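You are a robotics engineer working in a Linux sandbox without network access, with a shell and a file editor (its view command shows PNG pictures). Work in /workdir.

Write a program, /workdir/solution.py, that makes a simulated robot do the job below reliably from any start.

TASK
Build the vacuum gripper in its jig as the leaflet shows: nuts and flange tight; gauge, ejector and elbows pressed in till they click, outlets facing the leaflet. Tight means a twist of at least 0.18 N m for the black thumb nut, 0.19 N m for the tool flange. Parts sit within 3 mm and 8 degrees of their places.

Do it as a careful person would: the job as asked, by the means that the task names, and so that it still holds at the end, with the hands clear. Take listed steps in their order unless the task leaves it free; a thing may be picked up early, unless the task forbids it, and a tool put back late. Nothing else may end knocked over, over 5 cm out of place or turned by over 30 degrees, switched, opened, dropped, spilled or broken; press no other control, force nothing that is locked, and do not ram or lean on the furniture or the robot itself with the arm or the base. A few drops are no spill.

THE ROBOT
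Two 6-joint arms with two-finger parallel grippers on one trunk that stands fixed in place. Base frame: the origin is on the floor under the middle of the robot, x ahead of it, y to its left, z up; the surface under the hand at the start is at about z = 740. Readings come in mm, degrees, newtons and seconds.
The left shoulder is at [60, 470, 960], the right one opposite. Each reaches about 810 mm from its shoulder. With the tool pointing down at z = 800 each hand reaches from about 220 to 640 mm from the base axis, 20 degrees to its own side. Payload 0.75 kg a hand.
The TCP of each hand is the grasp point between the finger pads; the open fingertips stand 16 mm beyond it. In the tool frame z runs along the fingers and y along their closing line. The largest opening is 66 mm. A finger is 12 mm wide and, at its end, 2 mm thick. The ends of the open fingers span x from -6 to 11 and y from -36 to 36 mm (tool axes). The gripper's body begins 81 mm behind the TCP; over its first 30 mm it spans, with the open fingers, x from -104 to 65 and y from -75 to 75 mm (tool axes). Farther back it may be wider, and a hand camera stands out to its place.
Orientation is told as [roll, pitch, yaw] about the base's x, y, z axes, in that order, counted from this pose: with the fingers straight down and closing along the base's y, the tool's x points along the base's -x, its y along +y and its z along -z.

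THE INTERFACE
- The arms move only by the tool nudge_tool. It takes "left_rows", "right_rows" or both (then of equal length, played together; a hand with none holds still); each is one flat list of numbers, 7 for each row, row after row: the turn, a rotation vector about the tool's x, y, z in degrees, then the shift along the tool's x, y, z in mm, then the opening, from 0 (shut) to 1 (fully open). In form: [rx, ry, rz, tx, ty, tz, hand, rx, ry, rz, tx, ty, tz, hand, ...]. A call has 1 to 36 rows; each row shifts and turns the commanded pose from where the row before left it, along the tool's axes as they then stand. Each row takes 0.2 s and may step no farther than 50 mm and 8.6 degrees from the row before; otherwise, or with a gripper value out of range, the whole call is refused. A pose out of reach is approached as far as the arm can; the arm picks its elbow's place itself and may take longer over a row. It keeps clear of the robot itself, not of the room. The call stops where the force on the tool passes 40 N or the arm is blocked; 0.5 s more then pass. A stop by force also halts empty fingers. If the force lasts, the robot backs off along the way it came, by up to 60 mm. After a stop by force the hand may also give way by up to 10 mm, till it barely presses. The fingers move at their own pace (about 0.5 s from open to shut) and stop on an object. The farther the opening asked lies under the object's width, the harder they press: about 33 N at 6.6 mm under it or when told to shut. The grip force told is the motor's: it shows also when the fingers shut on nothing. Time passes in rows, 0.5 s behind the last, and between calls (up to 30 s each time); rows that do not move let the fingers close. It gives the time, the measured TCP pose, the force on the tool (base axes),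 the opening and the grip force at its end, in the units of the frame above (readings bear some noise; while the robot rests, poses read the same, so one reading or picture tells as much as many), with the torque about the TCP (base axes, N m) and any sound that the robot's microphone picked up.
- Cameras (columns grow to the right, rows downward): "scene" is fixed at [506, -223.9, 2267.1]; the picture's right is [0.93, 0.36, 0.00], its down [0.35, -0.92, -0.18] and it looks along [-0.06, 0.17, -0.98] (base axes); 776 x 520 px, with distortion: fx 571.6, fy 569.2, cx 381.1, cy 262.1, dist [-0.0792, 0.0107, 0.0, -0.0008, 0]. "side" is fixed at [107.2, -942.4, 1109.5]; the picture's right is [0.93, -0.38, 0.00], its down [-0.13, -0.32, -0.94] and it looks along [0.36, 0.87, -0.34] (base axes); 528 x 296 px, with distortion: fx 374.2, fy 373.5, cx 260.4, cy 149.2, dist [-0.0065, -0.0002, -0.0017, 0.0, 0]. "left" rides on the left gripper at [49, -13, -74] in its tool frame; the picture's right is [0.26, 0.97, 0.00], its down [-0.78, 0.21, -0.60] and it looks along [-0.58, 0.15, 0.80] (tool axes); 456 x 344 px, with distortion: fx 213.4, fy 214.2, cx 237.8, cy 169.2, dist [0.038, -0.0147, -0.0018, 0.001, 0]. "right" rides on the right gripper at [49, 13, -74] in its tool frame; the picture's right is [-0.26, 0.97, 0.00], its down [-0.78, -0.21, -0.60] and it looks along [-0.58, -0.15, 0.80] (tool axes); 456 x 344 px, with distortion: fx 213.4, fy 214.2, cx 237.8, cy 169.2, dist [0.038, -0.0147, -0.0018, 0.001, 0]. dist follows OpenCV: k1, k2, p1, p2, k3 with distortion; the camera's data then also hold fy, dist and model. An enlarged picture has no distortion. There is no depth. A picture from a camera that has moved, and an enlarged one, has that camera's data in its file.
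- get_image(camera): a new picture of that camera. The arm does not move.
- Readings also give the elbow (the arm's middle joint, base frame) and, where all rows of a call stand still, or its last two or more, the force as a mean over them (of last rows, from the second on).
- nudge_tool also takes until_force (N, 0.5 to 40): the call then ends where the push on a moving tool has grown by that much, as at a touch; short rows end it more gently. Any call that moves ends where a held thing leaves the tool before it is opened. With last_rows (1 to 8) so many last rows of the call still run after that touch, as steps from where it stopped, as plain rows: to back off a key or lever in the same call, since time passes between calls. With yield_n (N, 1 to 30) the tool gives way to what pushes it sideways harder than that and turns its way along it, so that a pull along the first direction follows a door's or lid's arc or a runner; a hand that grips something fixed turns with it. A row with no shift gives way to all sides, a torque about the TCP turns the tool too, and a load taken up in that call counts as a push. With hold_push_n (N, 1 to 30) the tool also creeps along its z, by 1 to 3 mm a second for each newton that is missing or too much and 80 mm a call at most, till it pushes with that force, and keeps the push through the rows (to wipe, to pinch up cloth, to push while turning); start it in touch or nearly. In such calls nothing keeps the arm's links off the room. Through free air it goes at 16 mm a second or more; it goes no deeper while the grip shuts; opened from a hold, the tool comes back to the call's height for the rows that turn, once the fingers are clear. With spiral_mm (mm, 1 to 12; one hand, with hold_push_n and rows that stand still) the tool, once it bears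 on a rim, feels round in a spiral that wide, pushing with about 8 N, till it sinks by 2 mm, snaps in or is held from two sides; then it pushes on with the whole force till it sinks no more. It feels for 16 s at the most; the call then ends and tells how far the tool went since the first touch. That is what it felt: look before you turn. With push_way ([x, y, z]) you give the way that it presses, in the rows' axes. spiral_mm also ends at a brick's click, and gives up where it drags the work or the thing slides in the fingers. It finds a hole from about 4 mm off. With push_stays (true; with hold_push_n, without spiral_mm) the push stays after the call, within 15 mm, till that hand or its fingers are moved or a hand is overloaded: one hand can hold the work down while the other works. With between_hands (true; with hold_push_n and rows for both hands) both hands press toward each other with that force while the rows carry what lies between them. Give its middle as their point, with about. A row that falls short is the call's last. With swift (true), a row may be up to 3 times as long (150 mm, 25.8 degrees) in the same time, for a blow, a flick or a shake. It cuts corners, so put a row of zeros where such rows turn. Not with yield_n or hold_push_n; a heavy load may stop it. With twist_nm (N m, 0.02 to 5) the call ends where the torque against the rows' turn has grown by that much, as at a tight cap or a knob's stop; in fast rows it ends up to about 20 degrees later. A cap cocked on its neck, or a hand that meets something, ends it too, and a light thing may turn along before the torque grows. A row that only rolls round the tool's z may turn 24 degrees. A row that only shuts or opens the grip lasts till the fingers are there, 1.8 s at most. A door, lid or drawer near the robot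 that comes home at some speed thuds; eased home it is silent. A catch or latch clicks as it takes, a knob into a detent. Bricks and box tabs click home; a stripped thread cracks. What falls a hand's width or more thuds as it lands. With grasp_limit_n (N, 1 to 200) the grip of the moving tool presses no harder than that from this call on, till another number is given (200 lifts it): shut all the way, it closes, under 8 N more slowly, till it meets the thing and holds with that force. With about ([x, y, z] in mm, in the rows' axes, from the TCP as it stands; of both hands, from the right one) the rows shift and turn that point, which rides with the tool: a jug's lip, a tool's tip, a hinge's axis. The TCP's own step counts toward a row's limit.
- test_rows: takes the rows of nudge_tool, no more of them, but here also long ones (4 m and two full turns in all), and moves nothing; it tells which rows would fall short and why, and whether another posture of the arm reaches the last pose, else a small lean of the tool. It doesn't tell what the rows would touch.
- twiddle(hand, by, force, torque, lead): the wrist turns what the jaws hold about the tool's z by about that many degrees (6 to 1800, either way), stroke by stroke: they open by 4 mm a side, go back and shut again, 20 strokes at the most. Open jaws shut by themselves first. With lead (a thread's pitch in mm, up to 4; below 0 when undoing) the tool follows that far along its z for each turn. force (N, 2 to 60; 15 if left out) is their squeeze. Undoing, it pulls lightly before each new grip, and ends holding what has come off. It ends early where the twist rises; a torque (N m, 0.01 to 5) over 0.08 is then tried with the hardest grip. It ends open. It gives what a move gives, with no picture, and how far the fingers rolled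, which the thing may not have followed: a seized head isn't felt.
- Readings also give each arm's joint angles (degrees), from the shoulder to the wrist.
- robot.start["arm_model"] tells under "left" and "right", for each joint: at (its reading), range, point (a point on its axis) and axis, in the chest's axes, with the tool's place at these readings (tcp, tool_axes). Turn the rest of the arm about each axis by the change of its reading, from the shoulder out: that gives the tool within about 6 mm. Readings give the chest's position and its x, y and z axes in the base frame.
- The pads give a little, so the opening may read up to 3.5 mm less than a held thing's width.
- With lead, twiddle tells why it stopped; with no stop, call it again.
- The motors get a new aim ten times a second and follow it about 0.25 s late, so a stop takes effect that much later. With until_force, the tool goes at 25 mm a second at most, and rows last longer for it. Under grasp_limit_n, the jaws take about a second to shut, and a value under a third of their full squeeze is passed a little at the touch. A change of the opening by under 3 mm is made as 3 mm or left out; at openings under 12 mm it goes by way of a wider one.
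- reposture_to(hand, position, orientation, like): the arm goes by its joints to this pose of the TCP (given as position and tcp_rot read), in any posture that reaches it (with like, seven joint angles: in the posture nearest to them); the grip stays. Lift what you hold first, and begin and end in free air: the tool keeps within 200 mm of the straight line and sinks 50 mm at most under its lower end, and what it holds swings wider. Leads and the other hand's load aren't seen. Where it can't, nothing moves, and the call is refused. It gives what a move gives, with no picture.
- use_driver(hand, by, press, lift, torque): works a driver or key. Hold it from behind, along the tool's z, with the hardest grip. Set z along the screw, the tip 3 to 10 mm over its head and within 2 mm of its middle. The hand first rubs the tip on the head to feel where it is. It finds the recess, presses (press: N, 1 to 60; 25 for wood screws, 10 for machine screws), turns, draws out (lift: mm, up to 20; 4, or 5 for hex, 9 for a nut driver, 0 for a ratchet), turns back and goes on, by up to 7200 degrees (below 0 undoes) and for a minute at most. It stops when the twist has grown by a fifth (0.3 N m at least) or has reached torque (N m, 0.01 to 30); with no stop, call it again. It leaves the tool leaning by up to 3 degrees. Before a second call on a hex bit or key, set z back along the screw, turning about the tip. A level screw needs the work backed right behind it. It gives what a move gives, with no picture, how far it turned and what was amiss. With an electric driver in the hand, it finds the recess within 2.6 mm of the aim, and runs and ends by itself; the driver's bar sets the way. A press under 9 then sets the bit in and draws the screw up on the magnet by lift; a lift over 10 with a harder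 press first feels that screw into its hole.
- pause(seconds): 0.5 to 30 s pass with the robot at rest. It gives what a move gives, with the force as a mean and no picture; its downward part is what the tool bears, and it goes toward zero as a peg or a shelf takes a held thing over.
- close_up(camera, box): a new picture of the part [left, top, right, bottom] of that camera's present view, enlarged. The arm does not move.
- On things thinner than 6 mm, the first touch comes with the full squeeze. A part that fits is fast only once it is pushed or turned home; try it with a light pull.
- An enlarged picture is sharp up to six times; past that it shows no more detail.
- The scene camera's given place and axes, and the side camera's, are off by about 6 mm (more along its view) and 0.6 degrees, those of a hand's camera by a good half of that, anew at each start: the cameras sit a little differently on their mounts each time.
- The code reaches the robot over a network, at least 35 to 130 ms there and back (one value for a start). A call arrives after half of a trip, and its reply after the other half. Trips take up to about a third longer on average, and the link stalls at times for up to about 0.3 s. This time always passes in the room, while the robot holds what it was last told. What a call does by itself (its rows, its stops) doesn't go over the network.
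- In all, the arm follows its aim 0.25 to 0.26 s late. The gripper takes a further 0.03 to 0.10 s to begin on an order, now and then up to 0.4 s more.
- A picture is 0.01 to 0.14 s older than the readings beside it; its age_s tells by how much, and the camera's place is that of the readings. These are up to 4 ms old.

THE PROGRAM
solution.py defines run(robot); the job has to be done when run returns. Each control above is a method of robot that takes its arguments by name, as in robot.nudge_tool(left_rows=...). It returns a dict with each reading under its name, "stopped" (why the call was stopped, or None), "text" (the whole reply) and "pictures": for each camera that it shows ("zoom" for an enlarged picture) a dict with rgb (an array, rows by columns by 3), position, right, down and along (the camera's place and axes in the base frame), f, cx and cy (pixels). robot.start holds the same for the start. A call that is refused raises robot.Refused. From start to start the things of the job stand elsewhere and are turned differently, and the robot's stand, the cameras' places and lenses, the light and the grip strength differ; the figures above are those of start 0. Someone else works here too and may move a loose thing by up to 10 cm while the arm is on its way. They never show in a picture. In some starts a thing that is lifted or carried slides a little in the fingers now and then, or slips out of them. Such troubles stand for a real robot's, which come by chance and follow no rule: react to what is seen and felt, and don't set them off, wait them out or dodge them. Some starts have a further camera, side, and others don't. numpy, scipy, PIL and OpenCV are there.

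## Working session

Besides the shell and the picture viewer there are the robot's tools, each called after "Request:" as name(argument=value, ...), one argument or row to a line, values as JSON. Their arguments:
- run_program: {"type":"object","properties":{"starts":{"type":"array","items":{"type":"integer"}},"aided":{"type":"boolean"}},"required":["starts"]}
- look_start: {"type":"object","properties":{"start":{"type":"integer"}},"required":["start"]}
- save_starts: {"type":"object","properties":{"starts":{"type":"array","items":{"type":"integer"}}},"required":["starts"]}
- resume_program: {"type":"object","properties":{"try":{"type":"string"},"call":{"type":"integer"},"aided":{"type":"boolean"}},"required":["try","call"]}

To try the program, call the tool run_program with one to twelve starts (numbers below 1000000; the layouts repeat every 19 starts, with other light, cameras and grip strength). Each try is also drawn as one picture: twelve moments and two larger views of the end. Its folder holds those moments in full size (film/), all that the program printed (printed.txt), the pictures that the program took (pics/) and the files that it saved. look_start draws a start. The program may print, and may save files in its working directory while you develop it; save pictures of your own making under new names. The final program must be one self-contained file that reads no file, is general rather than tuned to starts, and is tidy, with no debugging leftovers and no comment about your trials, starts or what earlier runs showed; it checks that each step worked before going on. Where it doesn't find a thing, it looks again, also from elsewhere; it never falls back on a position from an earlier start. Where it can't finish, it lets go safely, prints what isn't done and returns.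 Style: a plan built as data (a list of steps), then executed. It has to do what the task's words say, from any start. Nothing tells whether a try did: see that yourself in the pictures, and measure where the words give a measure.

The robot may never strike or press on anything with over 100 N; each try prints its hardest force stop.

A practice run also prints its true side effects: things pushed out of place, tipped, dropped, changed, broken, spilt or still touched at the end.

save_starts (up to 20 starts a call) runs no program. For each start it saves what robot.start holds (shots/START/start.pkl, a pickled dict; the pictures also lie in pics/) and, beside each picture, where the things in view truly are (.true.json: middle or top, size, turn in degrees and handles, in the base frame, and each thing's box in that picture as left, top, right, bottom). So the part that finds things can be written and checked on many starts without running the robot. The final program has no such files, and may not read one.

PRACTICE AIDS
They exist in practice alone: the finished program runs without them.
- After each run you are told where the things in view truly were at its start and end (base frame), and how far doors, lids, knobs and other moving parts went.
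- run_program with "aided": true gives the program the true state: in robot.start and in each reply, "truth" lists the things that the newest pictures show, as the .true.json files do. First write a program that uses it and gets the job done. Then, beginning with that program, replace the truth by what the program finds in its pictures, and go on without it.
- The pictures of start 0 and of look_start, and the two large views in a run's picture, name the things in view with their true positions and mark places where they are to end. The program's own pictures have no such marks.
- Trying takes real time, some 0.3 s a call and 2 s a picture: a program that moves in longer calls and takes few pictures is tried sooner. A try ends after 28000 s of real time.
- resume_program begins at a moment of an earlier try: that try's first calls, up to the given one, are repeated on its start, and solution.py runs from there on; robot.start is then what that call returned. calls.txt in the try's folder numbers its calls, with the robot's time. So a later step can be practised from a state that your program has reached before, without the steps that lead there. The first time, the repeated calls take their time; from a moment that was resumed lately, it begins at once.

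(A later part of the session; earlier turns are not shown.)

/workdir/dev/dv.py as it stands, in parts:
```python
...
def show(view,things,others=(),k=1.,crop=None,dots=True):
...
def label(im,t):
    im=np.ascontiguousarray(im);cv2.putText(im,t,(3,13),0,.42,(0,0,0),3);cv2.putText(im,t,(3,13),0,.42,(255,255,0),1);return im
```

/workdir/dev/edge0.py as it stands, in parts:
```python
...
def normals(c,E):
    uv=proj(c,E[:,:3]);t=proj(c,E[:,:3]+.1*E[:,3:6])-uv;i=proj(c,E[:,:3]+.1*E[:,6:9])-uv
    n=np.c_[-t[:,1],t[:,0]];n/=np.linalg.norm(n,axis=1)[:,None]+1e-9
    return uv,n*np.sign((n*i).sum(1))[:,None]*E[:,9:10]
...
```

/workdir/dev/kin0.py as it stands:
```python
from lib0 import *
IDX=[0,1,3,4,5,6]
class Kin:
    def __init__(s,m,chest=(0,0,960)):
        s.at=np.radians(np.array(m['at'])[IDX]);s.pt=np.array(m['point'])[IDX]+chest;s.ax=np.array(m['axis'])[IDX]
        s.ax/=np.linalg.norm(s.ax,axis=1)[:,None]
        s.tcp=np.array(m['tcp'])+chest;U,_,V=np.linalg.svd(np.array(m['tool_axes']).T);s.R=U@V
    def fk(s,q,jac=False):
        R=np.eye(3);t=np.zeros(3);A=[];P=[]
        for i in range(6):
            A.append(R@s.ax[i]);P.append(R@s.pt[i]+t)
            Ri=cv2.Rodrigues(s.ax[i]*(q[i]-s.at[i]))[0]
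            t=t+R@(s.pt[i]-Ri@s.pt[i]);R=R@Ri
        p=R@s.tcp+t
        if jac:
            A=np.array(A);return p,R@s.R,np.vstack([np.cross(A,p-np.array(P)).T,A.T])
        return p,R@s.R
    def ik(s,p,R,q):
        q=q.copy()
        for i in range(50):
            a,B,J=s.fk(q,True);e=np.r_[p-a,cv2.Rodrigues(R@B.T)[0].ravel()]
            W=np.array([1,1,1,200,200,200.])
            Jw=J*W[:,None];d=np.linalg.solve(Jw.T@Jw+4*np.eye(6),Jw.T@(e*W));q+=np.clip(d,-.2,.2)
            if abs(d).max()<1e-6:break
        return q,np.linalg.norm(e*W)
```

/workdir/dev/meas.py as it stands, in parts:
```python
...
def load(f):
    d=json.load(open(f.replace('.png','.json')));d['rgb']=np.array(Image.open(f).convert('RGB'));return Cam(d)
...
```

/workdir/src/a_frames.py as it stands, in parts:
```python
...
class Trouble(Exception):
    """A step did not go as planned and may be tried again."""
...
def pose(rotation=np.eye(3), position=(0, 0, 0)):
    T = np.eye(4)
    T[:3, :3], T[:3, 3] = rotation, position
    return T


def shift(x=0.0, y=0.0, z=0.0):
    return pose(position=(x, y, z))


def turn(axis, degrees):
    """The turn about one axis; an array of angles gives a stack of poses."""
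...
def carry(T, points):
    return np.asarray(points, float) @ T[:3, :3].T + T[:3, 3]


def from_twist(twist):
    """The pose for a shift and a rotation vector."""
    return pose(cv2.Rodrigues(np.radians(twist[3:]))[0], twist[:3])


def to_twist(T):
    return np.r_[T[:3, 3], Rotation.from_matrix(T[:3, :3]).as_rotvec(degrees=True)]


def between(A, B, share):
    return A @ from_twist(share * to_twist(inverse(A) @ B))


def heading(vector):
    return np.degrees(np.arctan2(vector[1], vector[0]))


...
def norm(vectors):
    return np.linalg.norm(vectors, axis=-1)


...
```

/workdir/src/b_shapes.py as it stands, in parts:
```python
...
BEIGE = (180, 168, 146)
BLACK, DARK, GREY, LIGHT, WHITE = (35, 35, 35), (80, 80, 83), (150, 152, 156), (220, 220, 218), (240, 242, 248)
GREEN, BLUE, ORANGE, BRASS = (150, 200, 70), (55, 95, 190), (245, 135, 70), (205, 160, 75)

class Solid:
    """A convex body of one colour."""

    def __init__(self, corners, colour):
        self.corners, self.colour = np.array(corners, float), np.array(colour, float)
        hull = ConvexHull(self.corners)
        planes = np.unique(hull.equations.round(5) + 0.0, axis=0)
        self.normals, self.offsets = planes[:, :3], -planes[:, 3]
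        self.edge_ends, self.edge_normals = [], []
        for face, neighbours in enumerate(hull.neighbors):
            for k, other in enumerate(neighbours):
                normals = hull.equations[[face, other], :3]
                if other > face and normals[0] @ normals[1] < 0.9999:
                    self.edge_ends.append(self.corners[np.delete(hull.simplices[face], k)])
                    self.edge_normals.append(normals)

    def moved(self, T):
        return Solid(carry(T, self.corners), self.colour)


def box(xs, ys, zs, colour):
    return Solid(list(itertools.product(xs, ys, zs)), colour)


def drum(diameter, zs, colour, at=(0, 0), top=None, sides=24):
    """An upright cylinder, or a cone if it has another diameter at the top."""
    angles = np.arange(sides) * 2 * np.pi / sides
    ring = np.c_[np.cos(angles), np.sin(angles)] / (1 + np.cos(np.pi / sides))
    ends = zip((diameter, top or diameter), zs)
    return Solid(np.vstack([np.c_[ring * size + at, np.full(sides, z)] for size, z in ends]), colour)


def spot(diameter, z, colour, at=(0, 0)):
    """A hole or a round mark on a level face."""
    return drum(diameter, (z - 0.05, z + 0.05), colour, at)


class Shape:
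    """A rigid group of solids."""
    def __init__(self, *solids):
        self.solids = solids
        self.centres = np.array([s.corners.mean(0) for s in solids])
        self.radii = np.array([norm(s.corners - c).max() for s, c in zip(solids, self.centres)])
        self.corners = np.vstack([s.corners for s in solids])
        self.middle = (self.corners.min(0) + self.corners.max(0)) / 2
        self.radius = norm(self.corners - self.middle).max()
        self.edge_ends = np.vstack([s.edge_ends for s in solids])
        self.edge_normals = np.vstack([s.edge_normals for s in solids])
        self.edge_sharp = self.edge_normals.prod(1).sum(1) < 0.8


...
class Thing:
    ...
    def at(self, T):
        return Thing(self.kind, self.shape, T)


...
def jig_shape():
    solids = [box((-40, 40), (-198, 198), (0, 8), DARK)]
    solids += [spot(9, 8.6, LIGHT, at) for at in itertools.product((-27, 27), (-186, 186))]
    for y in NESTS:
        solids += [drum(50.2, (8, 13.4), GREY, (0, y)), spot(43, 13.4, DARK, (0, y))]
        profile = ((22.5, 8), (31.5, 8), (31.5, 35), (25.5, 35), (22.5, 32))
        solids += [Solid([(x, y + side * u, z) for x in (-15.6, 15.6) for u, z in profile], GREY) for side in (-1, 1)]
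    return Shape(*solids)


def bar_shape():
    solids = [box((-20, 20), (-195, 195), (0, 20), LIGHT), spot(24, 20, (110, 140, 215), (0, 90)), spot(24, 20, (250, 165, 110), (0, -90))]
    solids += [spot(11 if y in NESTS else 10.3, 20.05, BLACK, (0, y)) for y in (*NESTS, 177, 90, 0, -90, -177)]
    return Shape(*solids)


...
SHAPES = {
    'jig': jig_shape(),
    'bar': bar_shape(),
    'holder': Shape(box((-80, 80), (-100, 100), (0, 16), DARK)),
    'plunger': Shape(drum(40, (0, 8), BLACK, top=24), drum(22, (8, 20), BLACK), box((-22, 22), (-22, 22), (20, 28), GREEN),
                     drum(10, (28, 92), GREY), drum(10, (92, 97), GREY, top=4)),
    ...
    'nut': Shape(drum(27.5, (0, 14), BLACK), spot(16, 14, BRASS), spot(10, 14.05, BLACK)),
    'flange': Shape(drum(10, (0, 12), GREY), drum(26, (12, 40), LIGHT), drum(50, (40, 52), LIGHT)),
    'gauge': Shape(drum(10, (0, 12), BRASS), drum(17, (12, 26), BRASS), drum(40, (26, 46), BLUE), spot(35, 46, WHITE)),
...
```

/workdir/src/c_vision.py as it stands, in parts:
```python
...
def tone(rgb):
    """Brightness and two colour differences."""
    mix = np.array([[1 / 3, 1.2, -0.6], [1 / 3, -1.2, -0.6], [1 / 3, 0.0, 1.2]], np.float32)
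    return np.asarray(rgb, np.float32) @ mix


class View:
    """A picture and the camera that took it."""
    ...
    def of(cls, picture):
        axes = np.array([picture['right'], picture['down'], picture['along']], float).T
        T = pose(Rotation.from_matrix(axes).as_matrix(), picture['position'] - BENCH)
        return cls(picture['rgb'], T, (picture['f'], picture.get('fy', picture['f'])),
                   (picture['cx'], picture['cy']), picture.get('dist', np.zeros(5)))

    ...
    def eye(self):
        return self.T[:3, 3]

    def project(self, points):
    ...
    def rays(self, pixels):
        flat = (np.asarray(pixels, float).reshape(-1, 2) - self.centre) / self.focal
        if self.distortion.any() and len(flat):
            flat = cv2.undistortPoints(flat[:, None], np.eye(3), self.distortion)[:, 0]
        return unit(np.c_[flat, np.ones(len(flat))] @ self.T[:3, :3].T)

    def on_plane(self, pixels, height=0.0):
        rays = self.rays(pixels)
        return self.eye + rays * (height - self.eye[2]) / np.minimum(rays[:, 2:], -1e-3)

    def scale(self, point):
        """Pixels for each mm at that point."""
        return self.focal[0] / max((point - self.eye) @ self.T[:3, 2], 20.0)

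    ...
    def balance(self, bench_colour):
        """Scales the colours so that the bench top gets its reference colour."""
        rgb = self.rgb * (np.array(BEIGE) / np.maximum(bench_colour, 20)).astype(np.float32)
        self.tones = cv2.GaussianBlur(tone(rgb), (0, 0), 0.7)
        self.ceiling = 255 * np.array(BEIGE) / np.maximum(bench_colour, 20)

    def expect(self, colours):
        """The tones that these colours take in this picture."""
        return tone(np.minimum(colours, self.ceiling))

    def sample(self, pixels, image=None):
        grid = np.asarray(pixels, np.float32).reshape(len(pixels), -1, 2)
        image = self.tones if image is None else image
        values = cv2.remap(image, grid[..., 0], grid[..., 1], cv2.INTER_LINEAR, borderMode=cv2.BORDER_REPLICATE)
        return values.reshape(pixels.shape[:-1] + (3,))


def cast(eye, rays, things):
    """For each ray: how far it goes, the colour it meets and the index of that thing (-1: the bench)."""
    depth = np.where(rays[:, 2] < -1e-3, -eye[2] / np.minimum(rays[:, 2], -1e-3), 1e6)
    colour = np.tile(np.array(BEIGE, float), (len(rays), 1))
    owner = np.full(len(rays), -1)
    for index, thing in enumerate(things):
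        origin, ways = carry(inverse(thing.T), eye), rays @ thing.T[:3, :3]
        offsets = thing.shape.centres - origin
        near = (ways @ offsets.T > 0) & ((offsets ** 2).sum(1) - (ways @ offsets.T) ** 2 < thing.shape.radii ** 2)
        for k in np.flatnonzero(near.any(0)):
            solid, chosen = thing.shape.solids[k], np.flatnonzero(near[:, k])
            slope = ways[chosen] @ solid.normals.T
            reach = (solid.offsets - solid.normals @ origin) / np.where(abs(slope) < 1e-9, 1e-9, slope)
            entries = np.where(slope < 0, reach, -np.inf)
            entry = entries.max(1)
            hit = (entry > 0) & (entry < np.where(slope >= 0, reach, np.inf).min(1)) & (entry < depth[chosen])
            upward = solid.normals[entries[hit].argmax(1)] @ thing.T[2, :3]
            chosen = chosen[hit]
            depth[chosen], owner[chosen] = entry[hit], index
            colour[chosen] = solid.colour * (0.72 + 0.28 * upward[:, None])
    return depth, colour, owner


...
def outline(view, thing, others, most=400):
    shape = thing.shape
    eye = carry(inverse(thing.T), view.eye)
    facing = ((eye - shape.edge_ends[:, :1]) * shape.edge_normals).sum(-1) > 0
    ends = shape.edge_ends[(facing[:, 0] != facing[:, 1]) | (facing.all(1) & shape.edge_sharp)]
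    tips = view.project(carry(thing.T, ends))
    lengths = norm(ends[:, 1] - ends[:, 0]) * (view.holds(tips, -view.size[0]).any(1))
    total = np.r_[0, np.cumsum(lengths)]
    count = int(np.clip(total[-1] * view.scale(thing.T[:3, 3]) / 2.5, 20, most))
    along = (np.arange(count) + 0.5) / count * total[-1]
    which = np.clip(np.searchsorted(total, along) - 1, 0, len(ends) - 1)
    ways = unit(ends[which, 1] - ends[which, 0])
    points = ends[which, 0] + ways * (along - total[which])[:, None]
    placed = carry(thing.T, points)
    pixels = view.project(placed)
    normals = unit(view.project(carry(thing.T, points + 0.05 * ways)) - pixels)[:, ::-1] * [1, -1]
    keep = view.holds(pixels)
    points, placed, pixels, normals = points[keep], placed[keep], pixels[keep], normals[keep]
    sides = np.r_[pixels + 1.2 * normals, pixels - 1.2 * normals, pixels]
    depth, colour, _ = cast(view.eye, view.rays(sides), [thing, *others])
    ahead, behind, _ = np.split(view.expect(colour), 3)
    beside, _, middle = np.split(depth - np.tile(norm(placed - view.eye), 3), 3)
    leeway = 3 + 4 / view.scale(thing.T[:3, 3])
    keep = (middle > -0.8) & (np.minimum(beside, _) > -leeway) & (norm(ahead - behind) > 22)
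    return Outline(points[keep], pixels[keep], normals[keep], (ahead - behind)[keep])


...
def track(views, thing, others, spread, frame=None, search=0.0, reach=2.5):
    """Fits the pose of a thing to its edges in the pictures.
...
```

```bash
cd /workdir
python3 - <<'E'
import re
p='/workdir/src/b_shapes.py';s=open(p).read()
s=s.replace("""    'plunger':""","""    'leaflet': Shape(Solid([(x, y, z) for y in (-211, 211) for x, z in ((0, 0), (150, 262), (185, 0))], LIGHT)),
    'plunger':""")
open(p,'w').write(s)
E
cat > src/d_survey.py <<'E'
# ---------------------------------------------------------------------------- the map from the scene camera

AREA = (150.0, 950.0), (-740.0, 740.0)
GRAIN = 0.7


def overhead(eye, rgb=None):
    """A view straight down from that place that covers the working area."""
    (near, far), (right, left) = AREA
    if rgb is None:
        rgb = np.zeros((int((far - near) / GRAIN), int((left - right) / GRAIN), 3), np.uint8)
    axes = np.array([[0, -1, 0], [-1, 0, 0], [0, 0, -1]])
    return View(rgb, pose(axes, eye), [eye[2] / GRAIN] * 2, ((left - eye[1]) / GRAIN, (far - eye[0]) / GRAIN))


def stitch(tiles):
    """Joins enlarged pictures of one camera into an overhead view."""
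    view = overhead(tiles[0].eye)
    total, weights = np.zeros(view.rgb.shape, np.float32), np.zeros(view.rgb.shape[:2], np.float32)
    for tile in tiles:
        corners = np.array([[0, 0], [1, 0], [1, 1], [0, 1]]) * (tile.size - 1)
        warp = cv2.getPerspectiveTransform(np.float32(corners), np.float32(view.project(tile.on_plane(corners))))
        ramps = [np.minimum(np.arange(n), np.arange(n)[::-1]) for n in tile.size]
        weight = cv2.warpPerspective(np.float32(np.minimum(ramps[0], ramps[1][:, None])), warp, view.size)
        total += cv2.warpPerspective(tile.rgb, warp, view.size) * weight[..., None]
        weights += weight
    view.rgb = np.uint8(total / np.maximum(weights, 1e-3)[..., None] + 0.5)
    middle = view.project([(x, y, 0) for x in range(280, 680, 10) for y in range(-560, 560, 10)])
    view.balance(np.median(view.sample(middle, view.rgb), 0))
    return view


def render(view, things, pixels):
    _, colour, owner = cast(view.eye, view.rays(pixels), things)
    return view.expect(colour).reshape(pixels.shape[:2] + (3,)), owner.reshape(pixels.shape[:2])


def find_large(view, kind, yaws, known, centre=(480, 0)):
    """Finds a large flat thing anywhere in an overhead view by its whole look."""
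    step, shape = 5, SHAPES[kind]
    image = cv2.resize(view.tones, None, fx=1 / step, fy=1 / step, interpolation=cv2.INTER_AREA)
    for thing in known:
        covered = cv2.convexHull(np.int32(view.project(carry(thing.T, thing.shape.corners)) / step))
        cv2.fillConvexPoly(image, covered, tone(BEIGE).tolist())
    image = np.clip(image - tone(BEIGE), -70, 70)
    margin, found = 40, []
    image = cv2.copyMakeBorder(image, *[margin] * 4, cv2.BORDER_CONSTANT)
    for yaw in yaws:
        thing = Thing(kind, shape, shift(*centre) @ turn('z', yaw))
        corners = view.project(carry(thing.T, shape.corners))
        low, high = corners.min(0) - 4 * step, corners.max(0) + 4 * step
        grid = np.stack(np.meshgrid(*(np.arange(a, b, step / 2) for a, b in zip(low, high))), -1)
        look = cv2.resize(render(view, [thing], grid)[0], None, fx=0.5, fy=0.5, interpolation=cv2.INTER_AREA)
        look = np.clip(look - tone(BEIGE), -70, 70)
        mask = cv2.dilate(np.float32(norm(look) > 5), np.ones((7, 7)))
        product = cv2.matchTemplate(image, look, cv2.TM_CCORR)
        power = cv2.matchTemplate((image ** 2).sum(-1), mask, cv2.TM_CCORR) + 100 * mask.sum()
        _, likeness, _, corner = cv2.minMaxLoc(product / np.sqrt(power * (look ** 2).sum()))
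        moved = (np.array(corner) - margin + 0.25) * step - low
        way = np.diff(view.on_plane([low, low + moved], shape.middle[2]), axis=0)[0]
        found.append((likeness, thing.at(shift(*way) @ thing.T)))
    fits = []
    for _, thing in sorted(found, key=lambda item: -item[0])[:3]:
        fits.append(track([view], thing, known, (10, 10, 0.01, 0.01, 0.01, 5), reach=12))
        fits[-1] = track([view], thing.at(fits[-1].T), known, (3, 3, 0.01, 0.01, 0.01, 2))
    best = max(fits, key=lambda fit: fit.share * fit.count)
    return Thing(kind, shape, best.T), best

E
cat > dev/off.py <<'E'
from dv import *
import json
def tiles(s):
    f=glob.glob('/workdir/runs/00[67]_start%d/log.pkl'%s)[0]
    return [View.of(e[2]) for e in pickle.load(open(f,'rb')) if e[0]=='zoom']
def truth(s):
    return json.load(open('/workdir/shots/%d/pics/000_scene.true.json'%(s%19)))['things']
E
cat > /tmp/t.py <<'E'
import sys; sys.path.insert(0,'/workdir/dev')
from off import *
ims=[]
for s in range(19,38):
    t0=time.process_time()
    v=stitch(tiles(s));t1=time.process_time()
    known=[];txt=''
    for kind,yaws,c in (('jig',range(-8,9,4),(450,0)),('holder',range(-90,90,8),(450,-300)),('bar',list(range(-32,33,4))+list(range(148,213,4)),(550,0)),('leaflet',range(-40,41,8),(680,0))):
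        th,f=find_large(v,kind,yaws,known,c);known.append(th)
        txt+=' %s %s %.1f sh %.2f'%(kind,th.T[:2,3].round(),heading(th.T[:,0]),f.share)
    tb=[t for t in truth(s) if 'bar' in t['name']][0]
    print(s%19,txt,tb['centre'][:2],tb['yaw']+90,'t %.1f %.1f'%(t1-t0,time.process_time()-t1))
    ims.append(label(show(v,known,k=.23),str(s%19)))
grid(ims,3)
E
python3 /tmp/t.py
```

```text
0  jig [435.  54.] 0.6 sh 0.58 holder [ 414. -294.] 9.0 sh 0.87 bar [558.  57.] 3.5 sh 0.59 leaflet [347. 432.] -21.6 sh 0.05 [542.0, 51.0] 3.0 t 1.5 6.1
1  jig [434. -59.] 0.3 sh 0.68 holder [ 460. -404.] 0.2 sh 0.99 bar [539.  -1.] 1.4 sh 0.67 leaflet [324. 485.] -31.7 sh 0.02 [526.0, 7.0] 1.0 t 1.4 5.8
2  jig [434.  52.] -0.0 sh 0.60 holder [ 458. -293.] -0.1 sh 1.00 bar [580.  65.] -171.3 sh 0.64 leaflet [ 273. -350.] 2.4 sh 0.06 [566.0, 63.0] 9.0 t 1.3 5.8
3  jig [423.  90.] 0.7 sh 0.61 holder [ 447. -259.] 3.8 sh 0.86 bar [577.  88.] 8.9 sh 0.60 leaflet [ 275. -331.] 1.2 sh 0.07 [574.0, 96.0] 8.0 t 1.4 5.1
4  jig [416.  45.] 0.1 sh 0.60 holder [ 436. -299.] -0.0 sh 0.99 bar [554.  45.] 175.7 sh 0.64 leaflet [ 345. -408.] -40.0 sh 0.00 [558.0, 50.0] -4.0 t 1.2 5.9
5  jig [371. 152.] -0.2 sh 0.64 holder [ 395. -191.] -0.2 sh 0.62 bar [440. 158.] -177.3 sh 0.67 leaflet [490.  44.] -0.9 sh 0.32 [440.0, 157.0] 183.0 t 1.6 7.6
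6  jig [489.   6.] 0.0 sh 0.59 holder [ 514. -341.] -0.1 sh 1.00 bar [606.  60.] -0.2 sh 0.59 leaflet [219. 639.] -40.0 sh 0.00 [586.0, 55.0] 0.0 t 1.5 6.6
7  jig [431.  50.] -0.4 sh 0.59 holder [ 454. -297.] -0.4 sh 0.92 bar [591.  46.] -2.0 sh 0.60 leaflet [233. 169.] -9.0 sh 0.06 [578.0, 46.0] -2.0 t 1.6 6.2
8  jig [430. 119.] 0.4 sh 0.52 holder [ 463. -262.] 1.1 sh 0.94 bar [274.  96.] -179.9 sh 0.63 leaflet [ 225. -550.] -1.2 sh 0.06 [264.0, 77.0] 179.0 t 1.6 5.6
9  jig [480.  48.] -0.0 sh 0.65 holder [ 505. -297.] -0.1 sh 0.97 bar [577.  23.] -5.1 sh 0.67 leaflet [249. 493.] 8.8 sh 0.05 [567.0, 25.0] -5.0 t 1.5 7.1
10  jig [374.  -7.] -0.1 sh 0.58 holder [ 398. -351.] -0.3 sh 0.66 bar [497.  17.] -15.3 sh 0.62 leaflet [526. -41.] -1.1 sh 0.16 [494.0, 25.0] -15.0 t 1.6 6.4
11  jig [459.  -1.] 0.1 sh 0.64 holder [ 426. -349.] 0.3 sh 1.00 bar [ 635. -141.] -177.1 sh 0.65 leaflet [300. 129.] 43.4 sh 0.05 [646.0, -139.0] 183.0 t 1.5 7.2
12  jig [422.  42.] -0.5 sh 0.64 holder [ 444. -304.] -0.6 sh 0.98 bar [509.  79.] 1.5 sh 0.66 leaflet [554. -30.] -1.1 sh 0.07 [507.0, 87.0] 2.0 t 1.4 7.4
13  jig [522.   8.] -0.2 sh 0.67 holder [ 547. -335.] -0.1 sh 0.66 bar [630. 103.] -2.1 sh 0.66 leaflet [258. 439.] 0.3 sh 0.04 [629.0, 95.0] -2.0 t 1.5 7.3
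14  jig [426.  49.] -0.5 sh 0.58 holder [ 448. -299.] -0.5 sh 0.89 bar [547.  23.] 13.9 sh 0.59 leaflet [ 296. -290.] 39.3 sh 0.04 [540.0, 25.0] 14.0 t 1.7 6.4
15  jig [480.  96.] -0.6 sh 0.70 holder [ 501. -249.] -0.6 sh 0.94 bar [637.  90.] -176.8 sh 0.67 leaflet [264. 366.] -0.4 sh 0.08 [628.0, 96.0] 4.0 t 1.5 6.2
16  jig [414.  45.] 0.2 sh 0.59 holder [ 440. -302.] 0.2 sh 0.84 bar [566. 204.] 176.2 sh 0.58 leaflet [501.  29.] 0.2 sh 0.13 [571.0, 209.0] 176.0 t 1.6 7.4
17  jig [372. -57.] -0.3 sh 0.61 holder [ 395. -402.] -0.4 sh 1.00 bar [526. -90.] 7.0 sh 0.62 leaflet [344. 580.] -16.1 sh 0.02 [523.0, -82.0] 7.0 t 1.5 6.5
18  jig [422. -43.] 0.2 sh 0.61 holder [ 450. -393.] 0.6 sh 0.66 bar [547.   6.] 2.3 sh 0.63 leaflet [366. 565.] -31.0 sh 0.02 [546.0, -1.0] 2.0 t 1.7 6.6
```

```bash
cd /workdir; cat > /tmp/t.py <<'E'
import sys; sys.path.insert(0,'/workdir/dev')
from off import *
ims=[]
for s in (19,34):
    v=stitch(tiles(s));known=[]
    for kind,yaws,c in (('jig',range(-8,9,4),(450,0)),('bar',list(range(-8,9,4)),(550,0))):
        th,f=find_large(v,kind,yaws,known,c);known.append(th)
    j=known[0].T[:3,3];b=known[1].T[:3,3]
    ims+=[show(v,known,crop=(j+[0,130,0],80,480)),show(v,known,crop=(b+[0,130,0],80,480)),show(v,[],crop=([780,0,0],270,480))]
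grid(ims,3)
E
python3 /tmp/t.py
```

```text
(no output)
```

View /tmp/m.png

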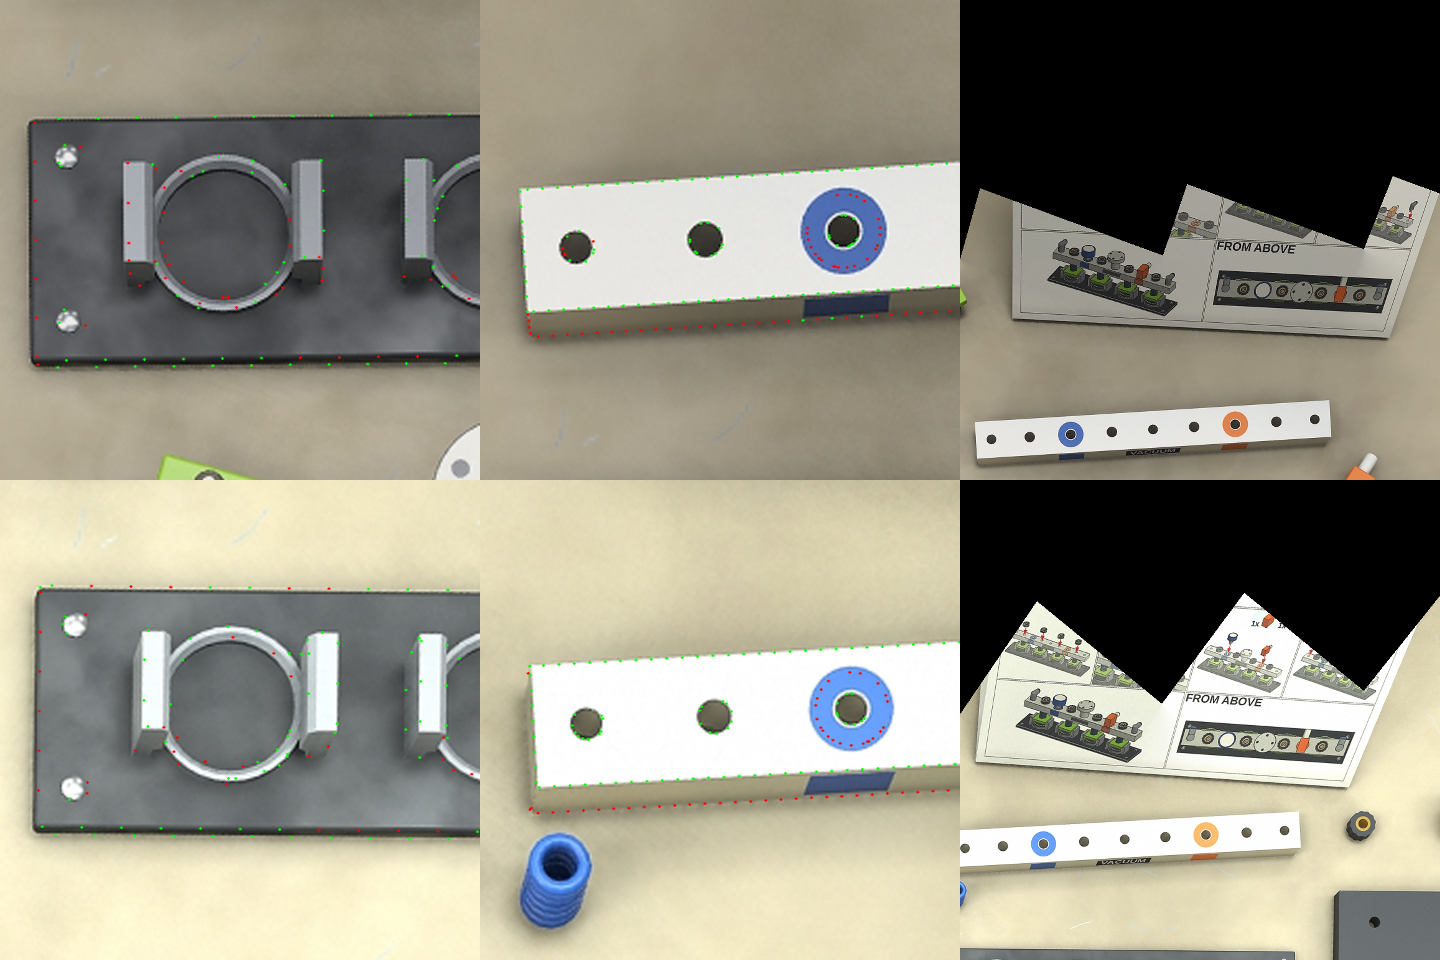

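```bash
cd /workdir; cat > /tmp/t.py <<'E'
import sys; sys.path.insert(0,'/workdir/dev')
from dv import *
L=pickle.load(open('runs/008_start0/log.pkl','rb'))
ims=[]
for e in [e for e in L if e[0]=='pic'][:4]:
    v=View.of(e[2]);r=e[3]
    H=pose(Rotation.from_euler('xyz',r['right_tcp_rot'],degrees=True).as_matrix(),r['right_position']-BENCH)@DOWN
    v.T=inverse(H)@v.T;w=r['right_width'];print(w,v.T[:3].ravel())
    if w>60 and not ims or w<60:
      for sg in (-1,1):
        xs=np.arange(-35,35,.2);zs=np.arange(-45,25,.2)
        P=np.stack(np.broadcast_arrays(xs[None],sg*(w/2+.085*(16-zs[:,None])),zs[:,None]),-1)
        im=v.sample(v.project(P),v.rgb);im=np.uint8(255*(im/255)**.6)
        for g in range(0,350,50): im[(g+25)%350,::3]=(255,0,0);im[::3,(g+25)%350]=(255,0,0)
        ims.append(label(im,f'w {w} side {sg} x -35..35, z -45..25'))
grid([ims[0],ims[1],ims[4],ims[5]],4)
E
python3 /tmp/t.py
```

```text
66.0 [ -0.26  -0.77  -0.58  48.3    0.97  -0.21  -0.15  13.22  -0.    -0.6    0.8  -74.26]
66.0 [ -0.26  -0.78  -0.58  48.31   0.97  -0.21  -0.15  12.32   0.    -0.6    0.8  -74.74]
0.0 [ -0.26  -0.78  -0.58  48.33   0.97  -0.21  -0.15  12.24   0.    -0.6    0.8  -74.76]
26.1 [ -0.26  -0.77  -0.58  48.31   0.97  -0.21  -0.15  12.19  -0.    -0.6    0.8  -74.32]
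```

View /tmp/m.png

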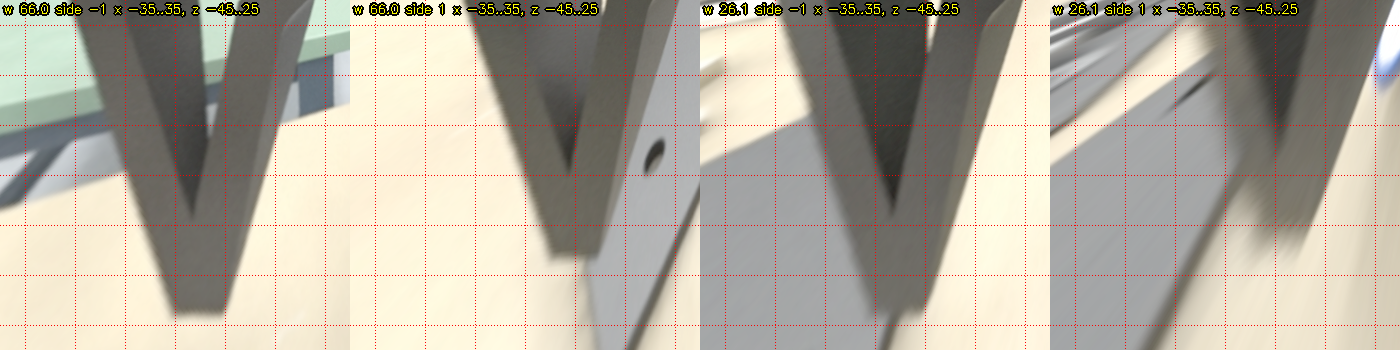

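```bash
cd /workdir; python3 - <<'E'
p='/workdir/src/b_shapes.py';s=open(p).read()
s=s.replace('''    """A convex body of one colour."""

    def __init__(self, corners, colour):
        self.corners, self.colour = np.array(corners, float), np.array(colour, float)
''','''    """A convex body. Its steep faces look darker; those of bare metal mirror the bench."""

    def __init__(self, corners, colour):
        self.corners, self.colour = np.array(corners, float), colour
        self.top, self.side = np.array(colour, float), 0.72 * np.array(BEIGE if colour == METAL else colour)
''')
s=s.replace("GREEN, BLUE, ORANGE, BRASS =","METAL = (225, 225, 222)\nGREEN, BLUE, ORANGE, BRASS =")
s=s.replace("[box((-20, 20), (-195, 195), (0, 20), LIGHT), spot(24, 20, (110, 140, 215), (0, 90)), spot(24, 20, (250, 165, 110), (0, -90))]","[box((-20, 20), (-195, 195), (0, 20), METAL), spot(28, 20, (75, 110, 190), (0, 90)), spot(28, 20, ORANGE, (0, -90))]")
s=s.replace("box((-40, 40), (-198, 198), (0, 8), DARK)","box((-40, 40), (-200, 200), (0, 8), DARK)")
s=s.replace("drum(26, (12, 40), LIGHT), drum(50, (40, 52), LIGHT)","drum(26, (12, 40), METAL), drum(50, (40, 52), METAL)")
s+='''
FINGER = {'tip': (16.0, -2.5, 7.5, 0.0, 2.0), 'shank': (-22.0, -14.5, 18.0, 3.2, 19.0),
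          'knuckle': (-36.0, -26.0, 27.0, 4.5, 25.0), 'root': (-70.0, -22.0, 20.0, 7.0, 26.5)}


@lru_cache(maxsize=None)
def finger_shape(side, first, last):
    """A finger between two of its sections, each given as (z, least x, most x, inner y, outer y)."""
    sections = list(FINGER.values())[first:last + 1]
    return Shape(*(Solid([(x, side * y, s[0]) for s in pair for x in s[1:3] for y in s[3:]], BLACK)
                   for pair in zip(sections, sections[1:])))


def fingers(hand, width, first=0, last=3):
    return [Thing('finger', finger_shape(side, first, last), hand @ shift(y=side * width / 2)) for side in (-1, 1)]


@lru_cache(maxsize=None)
def gripper_balls(width):
    """Balls (x, y, z, radius) in the hand's frame that fill the gripper and the wrist."""
    balls, sections = [], np.array(list(FINGER.values()))[::-1]
    for z in (15, 11, 6, 0, -7, -15, -24, -35, -48, -60):
        low, high, inner, outer = (np.interp(z, sections[:, 0], sections[:, k]) for k in range(1, 5))
        radius = (outer - inner) / 2
        for x in np.linspace(low + radius, high - radius, 4):
            balls += [(x, side * (width / 2 + inner + radius), z, radius) for side in (-1, 1)]
    balls += [(x, y, -85, 16) for x in (-22, 10) for y in range(-63, 64, 18)]
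    balls += [(50, y, -76, 16) for y in (-13, 13)]
    balls += [(x, 0, z, 25) for x, z in ((-55, -122), (-80, -114), (-98, -105))]
    balls += [(-8, 0, z, 44) for z in (-125, -165, -205)]
    return np.array(balls, float)


def clearance(centres, radii, things, limit=60.0):
    """How far balls stay from the things at least, up to the limit."""
    least = limit
    for thing in things:
        near = norm(centres - thing.middle) - radii < thing.shape.radius + least
        if near.any():
            local = carry(inverse(thing.T), centres[near])
            for solid in thing.shape.bodies:
                least = min(least, ((local @ solid.normals.T - solid.offsets).max(1) - radii[near]).min())
    return least

'''
s=s.replace("        self.centres = np.array([s.corners.mean(0) for s in solids])","        self.bodies = [s for s in solids if np.ptp(s.corners, axis=0).min() > 0.2]\n        self.centres = np.array([s.corners.mean(0) for s in solids])")
open(p,'w').write(s)
p='/workdir/src/c_vision.py';s=open(p).read()
s=s.replace("colour[chosen] = solid.colour * (0.72 + 0.28 * upward[:, None])","colour[chosen] = solid.side + (solid.top - solid.side) * np.maximum(upward, -0.3)[:, None]")
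s=s.replace("""    beside, _, middle = np.split(depth - np.tile(norm(placed - view.eye), 3), 3)
    leeway = 3 + 4 / view.scale(thing.T[:3, 3])
    keep = (middle > -0.8) & (np.minimum(beside, _) > -leeway) & (norm(ahead - behind) > 22)""","""    beyond = (depth - np.tile(norm(placed - view.eye), 3)).reshape(3, -1)
    leeway = 3 + 4 / view.scale(thing.middle)
    keep = (beyond[2] > -0.8) & (beyond[:2].min(0) > -leeway) & (norm(ahead - behind) > 22)""")
open(p,'w').write(s)
E
cat > src/e_arm.py <<'E'
# ---------------------------------------------------------------------------- the arms

UPPER_ARM, FOREARM, TOOL = 305.8, 300.0, 200.0
PLAY = np.array([0.15, 0.75, 0.5, 0.22, 0.2, 0.28])
SAG = np.array([0.0, 0.5, 0.3, 0.0, 0.3, 0.0])
OPEN = 66.0


def forward(q):
    """The tool's pose from the shoulder; q may be a stack of joint angles."""
    q = np.moveaxis(q, -1, 0)
    return (turn('z', q[0]) @ turn('y', q[1]) @ shift(z=UPPER_ARM) @ turn('y', q[2]) @ shift(z=FOREARM)
            @ turn('z', q[3]) @ turn('y', q[4]) @ turn('z', q[5]) @ shift(z=TOOL))


def backward(T):
    """The joint angles for a pose from the shoulder. Out of reach, the elbow angle is negative."""
    x, y, z = np.moveaxis(T[..., :3, 3] - TOOL * T[..., :3, 2], -1, 0)
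    cosine = (x * x + y * y + z * z - UPPER_ARM ** 2 - FOREARM ** 2) / (2 * UPPER_ARM * FOREARM)
    elbow = np.arccos(np.clip(cosine, -1, 1))
    shoulder = np.arctan2(np.hypot(x, y), z) - np.arctan2(FOREARM * np.sin(elbow), UPPER_ARM + FOREARM * np.cos(elbow))
    swing, shoulder, elbow = np.degrees([np.arctan2(y, x), shoulder, elbow])
    M = turn('y', -shoulder - elbow) @ turn('z', -swing) @ T
    wrist = np.degrees([np.arctan2(M[..., 1, 2], M[..., 0, 2]), np.arccos(np.clip(M[..., 2, 2], -1, 1)),
                        np.arctan2(M[..., 2, 1], -M[..., 2, 0])])
    return np.stack([swing, shoulder, np.where(cosine > 1, -90.0, elbow), *wrist], -1)


def strain(q):
    """Zero for an easy posture, growing toward the joints' limits and infinite beyond them."""
    low, high = np.array([-100, -60, 17, -115, 14, -165]), np.array([100, 80, 150, 115, 121, 165])
    room = np.minimum(q - low, high - q)
    cost = (np.clip(1 - room / np.array([15, 5, 28, 40, 18, 30]), 0, 1) ** 2).sum(-1)
    return np.where(room.min(-1) < 0, np.inf, cost)


class Arm:
    """One arm. Its joints have offsets, found by calibration, and play, taken up by leading the command."""

    def __init__(self, robot, side):
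        self.robot, self.side, self.sign = robot, side, 1 if side == 'left' else -1
        self.shoulder = np.add(robot.start['arm_model'][side]['point'][1], robot.start['chest position']) - BENCH
        self.read(robot.start)
        self.lens = View.of(robot.start['pictures'][side])
        self.told_mount = inverse(shift(*self.shoulder) @ forward(self.q)) @ self.lens.T
        self.mount, self.errors, self.sightings = self.told_mount, np.zeros(16), []
        self.bench_colour = np.array(BEIGE)
        self.lead, self.opening = np.zeros(6), self.width
        self.load = None

    def read(self, reply):
        self.reply = reply
        rotation = Rotation.from_euler('xyz', reply[f'{self.side}_tcp_rot'], degrees=True).as_matrix()
        self.q = backward(pose(rotation, reply[f'{self.side}_position'] - BENCH - self.shoulder) @ DOWN)
        self.width = reply[f'{self.side}_width']
        return reply

    def place_of(self, q, errors=None):
        """Where the hand truly is at these joint readings."""
        errors = self.errors if errors is None else errors
        true = q + np.r_[errors[:5], 0] + self.droop(q, errors)
        return shift(*self.shoulder + errors[5:8]) @ forward(true) @ from_twist(errors[8:14])

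    def joints_for(self, T):
        true = backward(shift(*-self.shoulder - self.errors[5:8]) @ T @ inverse(from_twist(self.errors[8:14])))
        q = true - np.r_[self.errors[:5], 0]
        return q - self.droop(q, self.errors)

    @staticmethod
    def droop(q, errors):
        """The bend of shoulder and elbow under the arm's own weight."""
        upper, fore = np.sin(np.radians(q[..., 1])), np.sin(np.radians(q[..., 1] + q[..., 2]))
        return np.stack([0 * upper, errors[14] * (upper + 0.6 * fore), errors[15] * fore, *[0 * upper] * 3], -1)

    @property
    def hand(self):
        return self.place_of(self.q)

    # ------------------------------------------------------------------------ moving

    def rows_for(self, commands, opening):
        poses = forward(np.array(commands) - SAG)
        steps = [to_twist(step) for step in inverse(poses[:-1]) @ poses[1:]]
        return [float(value) for step in steps for value in (*step[3:], *step[:3], opening / OPEN)]

    def follow(self, path, opening=None, free=True, **options):
        """Plays a list of joint readings, one to a row. Unless free, what the hand falls short of stays as a push."""
        self.opening = self.opening if opening is None else opening
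        for first in range(0, len(path), 36):
            at, lead, way = self.q, self.lead, np.zeros(6)
            commands = [at + lead]
            for q in path[first:first + 36]:
                moving = abs(q - at) > 0.03
                way = np.where(moving, np.sign(q - at), way)
                lead = np.where(moving, way * np.maximum(way * lead, 0.7 * PLAY), lead)
                at = np.where(moving, q, at)
                commands.append(q + lead)
            before = self.q
            self.read(self.robot.nudge_tool(**{f'{self.side}_rows': self.rows_for(commands, self.opening)}, **options))
            self.lead = commands[-1] - self.q
            if free or self.reply['stopped']:
                went = (way != 0) & (abs(self.q - before) > 0.15)
                self.lead = np.where(went, way * PLAY, np.clip(self.lead, -2 * PLAY, 2 * PLAY))
            if self.reply['stopped']:
                break
        return self.reply

    def spaced(self, start, goal, pace=32.0):
        """Rows for a move by the joints."""
        trail = forward(np.linspace(start, goal, 9))
        steps = np.array([to_twist(step) for step in inverse(trail[:-1]) @ trail[1:]])
        count = 8 * max(norm(steps[:, :3]).max() / pace, norm(steps[:, 3:]).max() / 5.5)
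        return list(np.linspace(start, goal, int(count) + 2)[1:])

    def straight(self, goal, pace=12.0, start=None):
        """Rows for a straight move of the hand."""
        start = self.hand if start is None else start
        step = to_twist(inverse(start) @ goal)
        count = int(max(norm(step[:3]) / pace, norm(step[3:]) / 5.0)) + 1
        path = self.joints_for(np.array([between(start, goal, (k + 1) / count) for k in range(count)]))
        if path[:, 2].min() < 4:
            raise Trouble('out of reach')
        return list(path)

    def miss(self, goal, point):
        hand = self.hand
        return np.r_[carry(goal, point) - carry(hand, point), to_twist(goal @ inverse(hand))[3:]]

    def correction(self, goal, point, weights):
        """Joint readings that bring a point of the hand to its goal, sparing joints that would have to reverse."""
        hand = self.hand
        nudged = self.place_of(self.q + 0.1 * np.eye(6))
        slopes = np.array([np.r_[carry(T, point) - carry(hand, point), to_twist(T @ inverse(hand))[3:]]
                           for T in nudged]).T / 0.1
        slopes, wanted = slopes * weights[:, None], self.miss(goal, point) * weights
        damping = np.full(6, 0.02)
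        for _ in range(3):
            change = np.linalg.solve(slopes.T @ slopes + np.diag(damping), slopes.T @ wanted)
            slack = np.maximum(0.7 * PLAY - np.sign(change) * self.lead, 0)
            damping = np.maximum(damping, 0.05 * slack / (abs(change) + 0.02) * (slopes ** 2).sum(0) * (slack > abs(change)))
        return self.q + change

    def settle(self, goal, point=(0, 0, 0), across=0.4, along=1.0, angle=0.7, tries=6):
        """Corrects until the point is within these bounds of its goal; tells whether it got there."""
        weights = 1 / np.array([across, across, along, angle, angle, angle])
        for attempt in range(tries + 1):
            miss = self.miss(goal, point) * weights
            if max(norm(miss[:2]), abs(miss[2]), norm(miss[3:])) < 1:
                return True
            if attempt < tries:
                self.follow(self.spaced(self.q, self.correction(goal, point, weights), 12.0))
        return False

    def grip(self, opening, **options):
        self.follow([self.q], opening, free=False, **options)

    # ------------------------------------------------------------------------ keeping clear

    def balls(self, hands, width, load=None):
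        balls = gripper_balls(round(width))
        if load is not None:
            points = carry(load.T, load.shape.skin)
            balls = np.vstack([balls, np.c_[points, np.ones(len(points))]])
        centres = np.concatenate([carry(T, balls[:, :3]) for T in hands])
        return centres, np.tile(balls[:, 3], len(hands))

    def room(self, hands, width, things, load=None, limit=60.0):
        centres, radii = self.balls(hands, width, load)
        return clearance(centres, radii, things, min(limit, (centres[:, 2] - radii).min()))

    def raised(self, q, height, radius=590.0):
        """The posture with the hand at that height at least and the wrist drawn in to that distance at most."""
        T = self.place_of(q)
        T[2, 3] = max(T[2, 3], height)
        wrist = T[:3, 3] - TOOL * T[:3, 2] - self.shoulder
        span = np.sqrt(max(radius ** 2 - wrist[2] ** 2, 1e4))
        T[:2, 3] -= wrist[:2] * max(0.0, 1 - span / norm(wrist[:2]))
        return self.joints_for(T)

    def travel(self, goal, things, opening=None):
        """Goes to a posture through free air, by the lowest way that keeps well clear."""
        width = max(self.width, opening or 0)
        ends = self.room(self.place_of(np.array([self.q, goal])), width, things, self.load)
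        routes = [[goal]] + [[self.raised(self.q, *way), self.raised(goal, *way), goal]
                             for way in ((150, 590), (200, 590), (250, 580), (280, 480), (320, 420))]
        best = -np.inf, None
        for route in routes:
            legs = list(zip([self.q] + route, route))
            trail = np.array([q for a, b in legs for q in self.spaced(a, b, 14.0)])
            hands = self.place_of(trail)
            apart = np.minimum(norm(hands[:, :3, 3] - self.hand[:3, 3]), norm(hands[:, :3, 3] - hands[-1, :3, 3]))
            needs = np.minimum(min(ends, 25.0) - 4 + 0.25 * apart, 30.0).round(-1).clip(min(ends, 25.0) - 4)
            spare = min(self.room(hands[needs == need], width, things, self.load) - need for need in set(needs))
            best = max(best, (spare, legs), key=lambda item: item[0])
            if spare >= 0:
                break
        if best[0] < -8:
            raise Trouble('no clear way')
        if self.follow([q for a, b in best[1] for q in self.spaced(a, b)], opening)['stopped']:
            raise Trouble('stopped on the way')

    def tucked(self, swing):
        T = shift(*self.shoulder[:2]) @ turn('z', swing) @ shift(360, 0, 280) @ DOWN
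        return self.joints_for(T)

    def park(self, things):
        """Swings the arm out to its side, clear of the other arm and of the scene camera's view."""
        if self.sign * self.q[0] < 80:
            self.travel(self.tucked(self.q[0]), things)
            self.follow(self.spaced(self.q, self.tucked(88 * self.sign), 42.0))

    def wake(self):
        if self.sign * self.q[0] > 40:
            self.follow(self.spaced(self.q, self.tucked(10 * self.sign), 42.0))

    # ------------------------------------------------------------------------ seeing

    def look(self, points=None):
        """A picture of the hand camera, enlarged round the points if any, placed by the calibration."""
        if points is None:
            picture = self.robot.get_image(camera=self.side)['pictures'][self.side]
        else:
            self.lens.T = self.hand @ self.mount
            pixels, size = self.lens.project(points), self.lens.size
            half = np.clip((np.ptp(pixels, axis=0) / size).max() * 0.55 + 0.03, 0.17, 0.5) * size
            middle = np.clip((pixels.min(0) + pixels.max(0)) / 2, half, size - half)
            window = [float(value) for value in (*(middle - half), *(middle + half))]
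            picture = self.robot.close_up(camera=self.side, box=window)['pictures']['zoom']
        view = View.of(picture)
        self.q = view.q = backward(shift(*-self.shoulder) @ view.T @ inverse(self.told_mount))
        view.T, view.hand, view.width = self.hand @ self.mount, self.hand, self.width
        view.balance(self.bench_colour)
        return view

E
python3 - <<'E'
import sys; sys.path.insert(0,'/workdir/dev')
from dv import *
L=pickle.load(open('/workdir/runs/005_start0/log.pkl','rb'))
P=[e[2] for e in L if e[0]!='go']
for p in P[:2]: print({k:v for k,v in p.items() if k!='rgb'})
class Rb: pass
for st in range(4):
  rb=Rb();rb.start=pickle.load(open(f'/workdir/shots/{st}/start.pkl','rb'))
  for s in ('left','right'):
    a=Arm(rb,s);print(a.q,rb.start[s+'_joint angles'],to_twist(a.told_mount))
E
```

```text
{'position': array([382.7, 432.4, 876.5]), 'right': array([-0.26,  0.97, -0.02]), 'down': array([0.77, 0.21, 0.6 ]), 'along': array([ 0.58,  0.14, -0.8 ]), 'f': 213.4, 'cx': 237.8, 'cy': 169.2, 'fy': 214.2, 'dist': array([ 0.04, -0.01, -0.  ,  0.  ,  0.  ]), 'model': 'radial', 'age_s': 0.017}
{'position': array([382.7, 432.4, 876.2]), 'right': array([-0.25,  0.97, -0.02]), 'down': array([0.77, 0.21, 0.6 ]), 'along': array([ 0.58,  0.14, -0.8 ]), 'f': 857.4, 'cx': 126.0, 'cy': -96.4, 'age_s': 0.043}
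[-50.    17.69  65.69  -0.03  97.83 -49.8 ] [50.0, 6.4, 0.0, 77.0, 0.1, 97.8, 49.7] [ 48.08 -12.71 -73.54 -31.21 -24.03  72.57]
[54.87 41.41 54.58  0.01 85.37 54.46] [54.9, 30.2, 0.0, 65.8, 0.1, 85.3, 54.4] [ 47.94  12.9  -74.3  -25.71 -33.34 100.94]
[-61.08  32.22  51.15  -0.07  97.93 -60.79] [61.1, 21.0, 0.0, 62.4, 0.1, 97.9, 60.8] [ 49.02 -13.24 -73.57 -31.12 -23.91  72.5 ]
[37.91  7.22 82.84 -0.06 91.   37.81] [37.9, -3.9, 0.0, 94.0, -0.1, 91.1, 37.7] [ 49.02  12.88 -74.39 -25.55 -33.33 100.76]
[-60.78  31.12  46.84  -0.02 103.43 -60.47] [60.8, 19.8, 0.0, 58.3, 0.0, 103.3, 60.4] [ 48.23 -12.71 -73.7  -31.14 -23.97  72.46]
[51.81 27.16 67.45  0.07 86.59 51.5 ] [51.8, 16.0, 0.0, 78.7, 0.1, 86.6, 51.4] [ 48.17  13.08 -74.35 -25.67 -33.37 100.8 ]
[-39.55  15.13  83.85   0.05  82.22 -39.35] [39.5, 3.9, 0.0, 95.2, 0.0, 82.2, 39.3] [ 48.61 -12.24 -73.42 -31.27 -24.07  72.4 ]
[60.41 26.1  56.91  0.02 98.16 60.01] [60.4, 14.8, 0.0, 68.2, 0.1, 98.1, 59.9] [ 48.48  13.13 -74.64 -25.75 -33.35 100.81]
```

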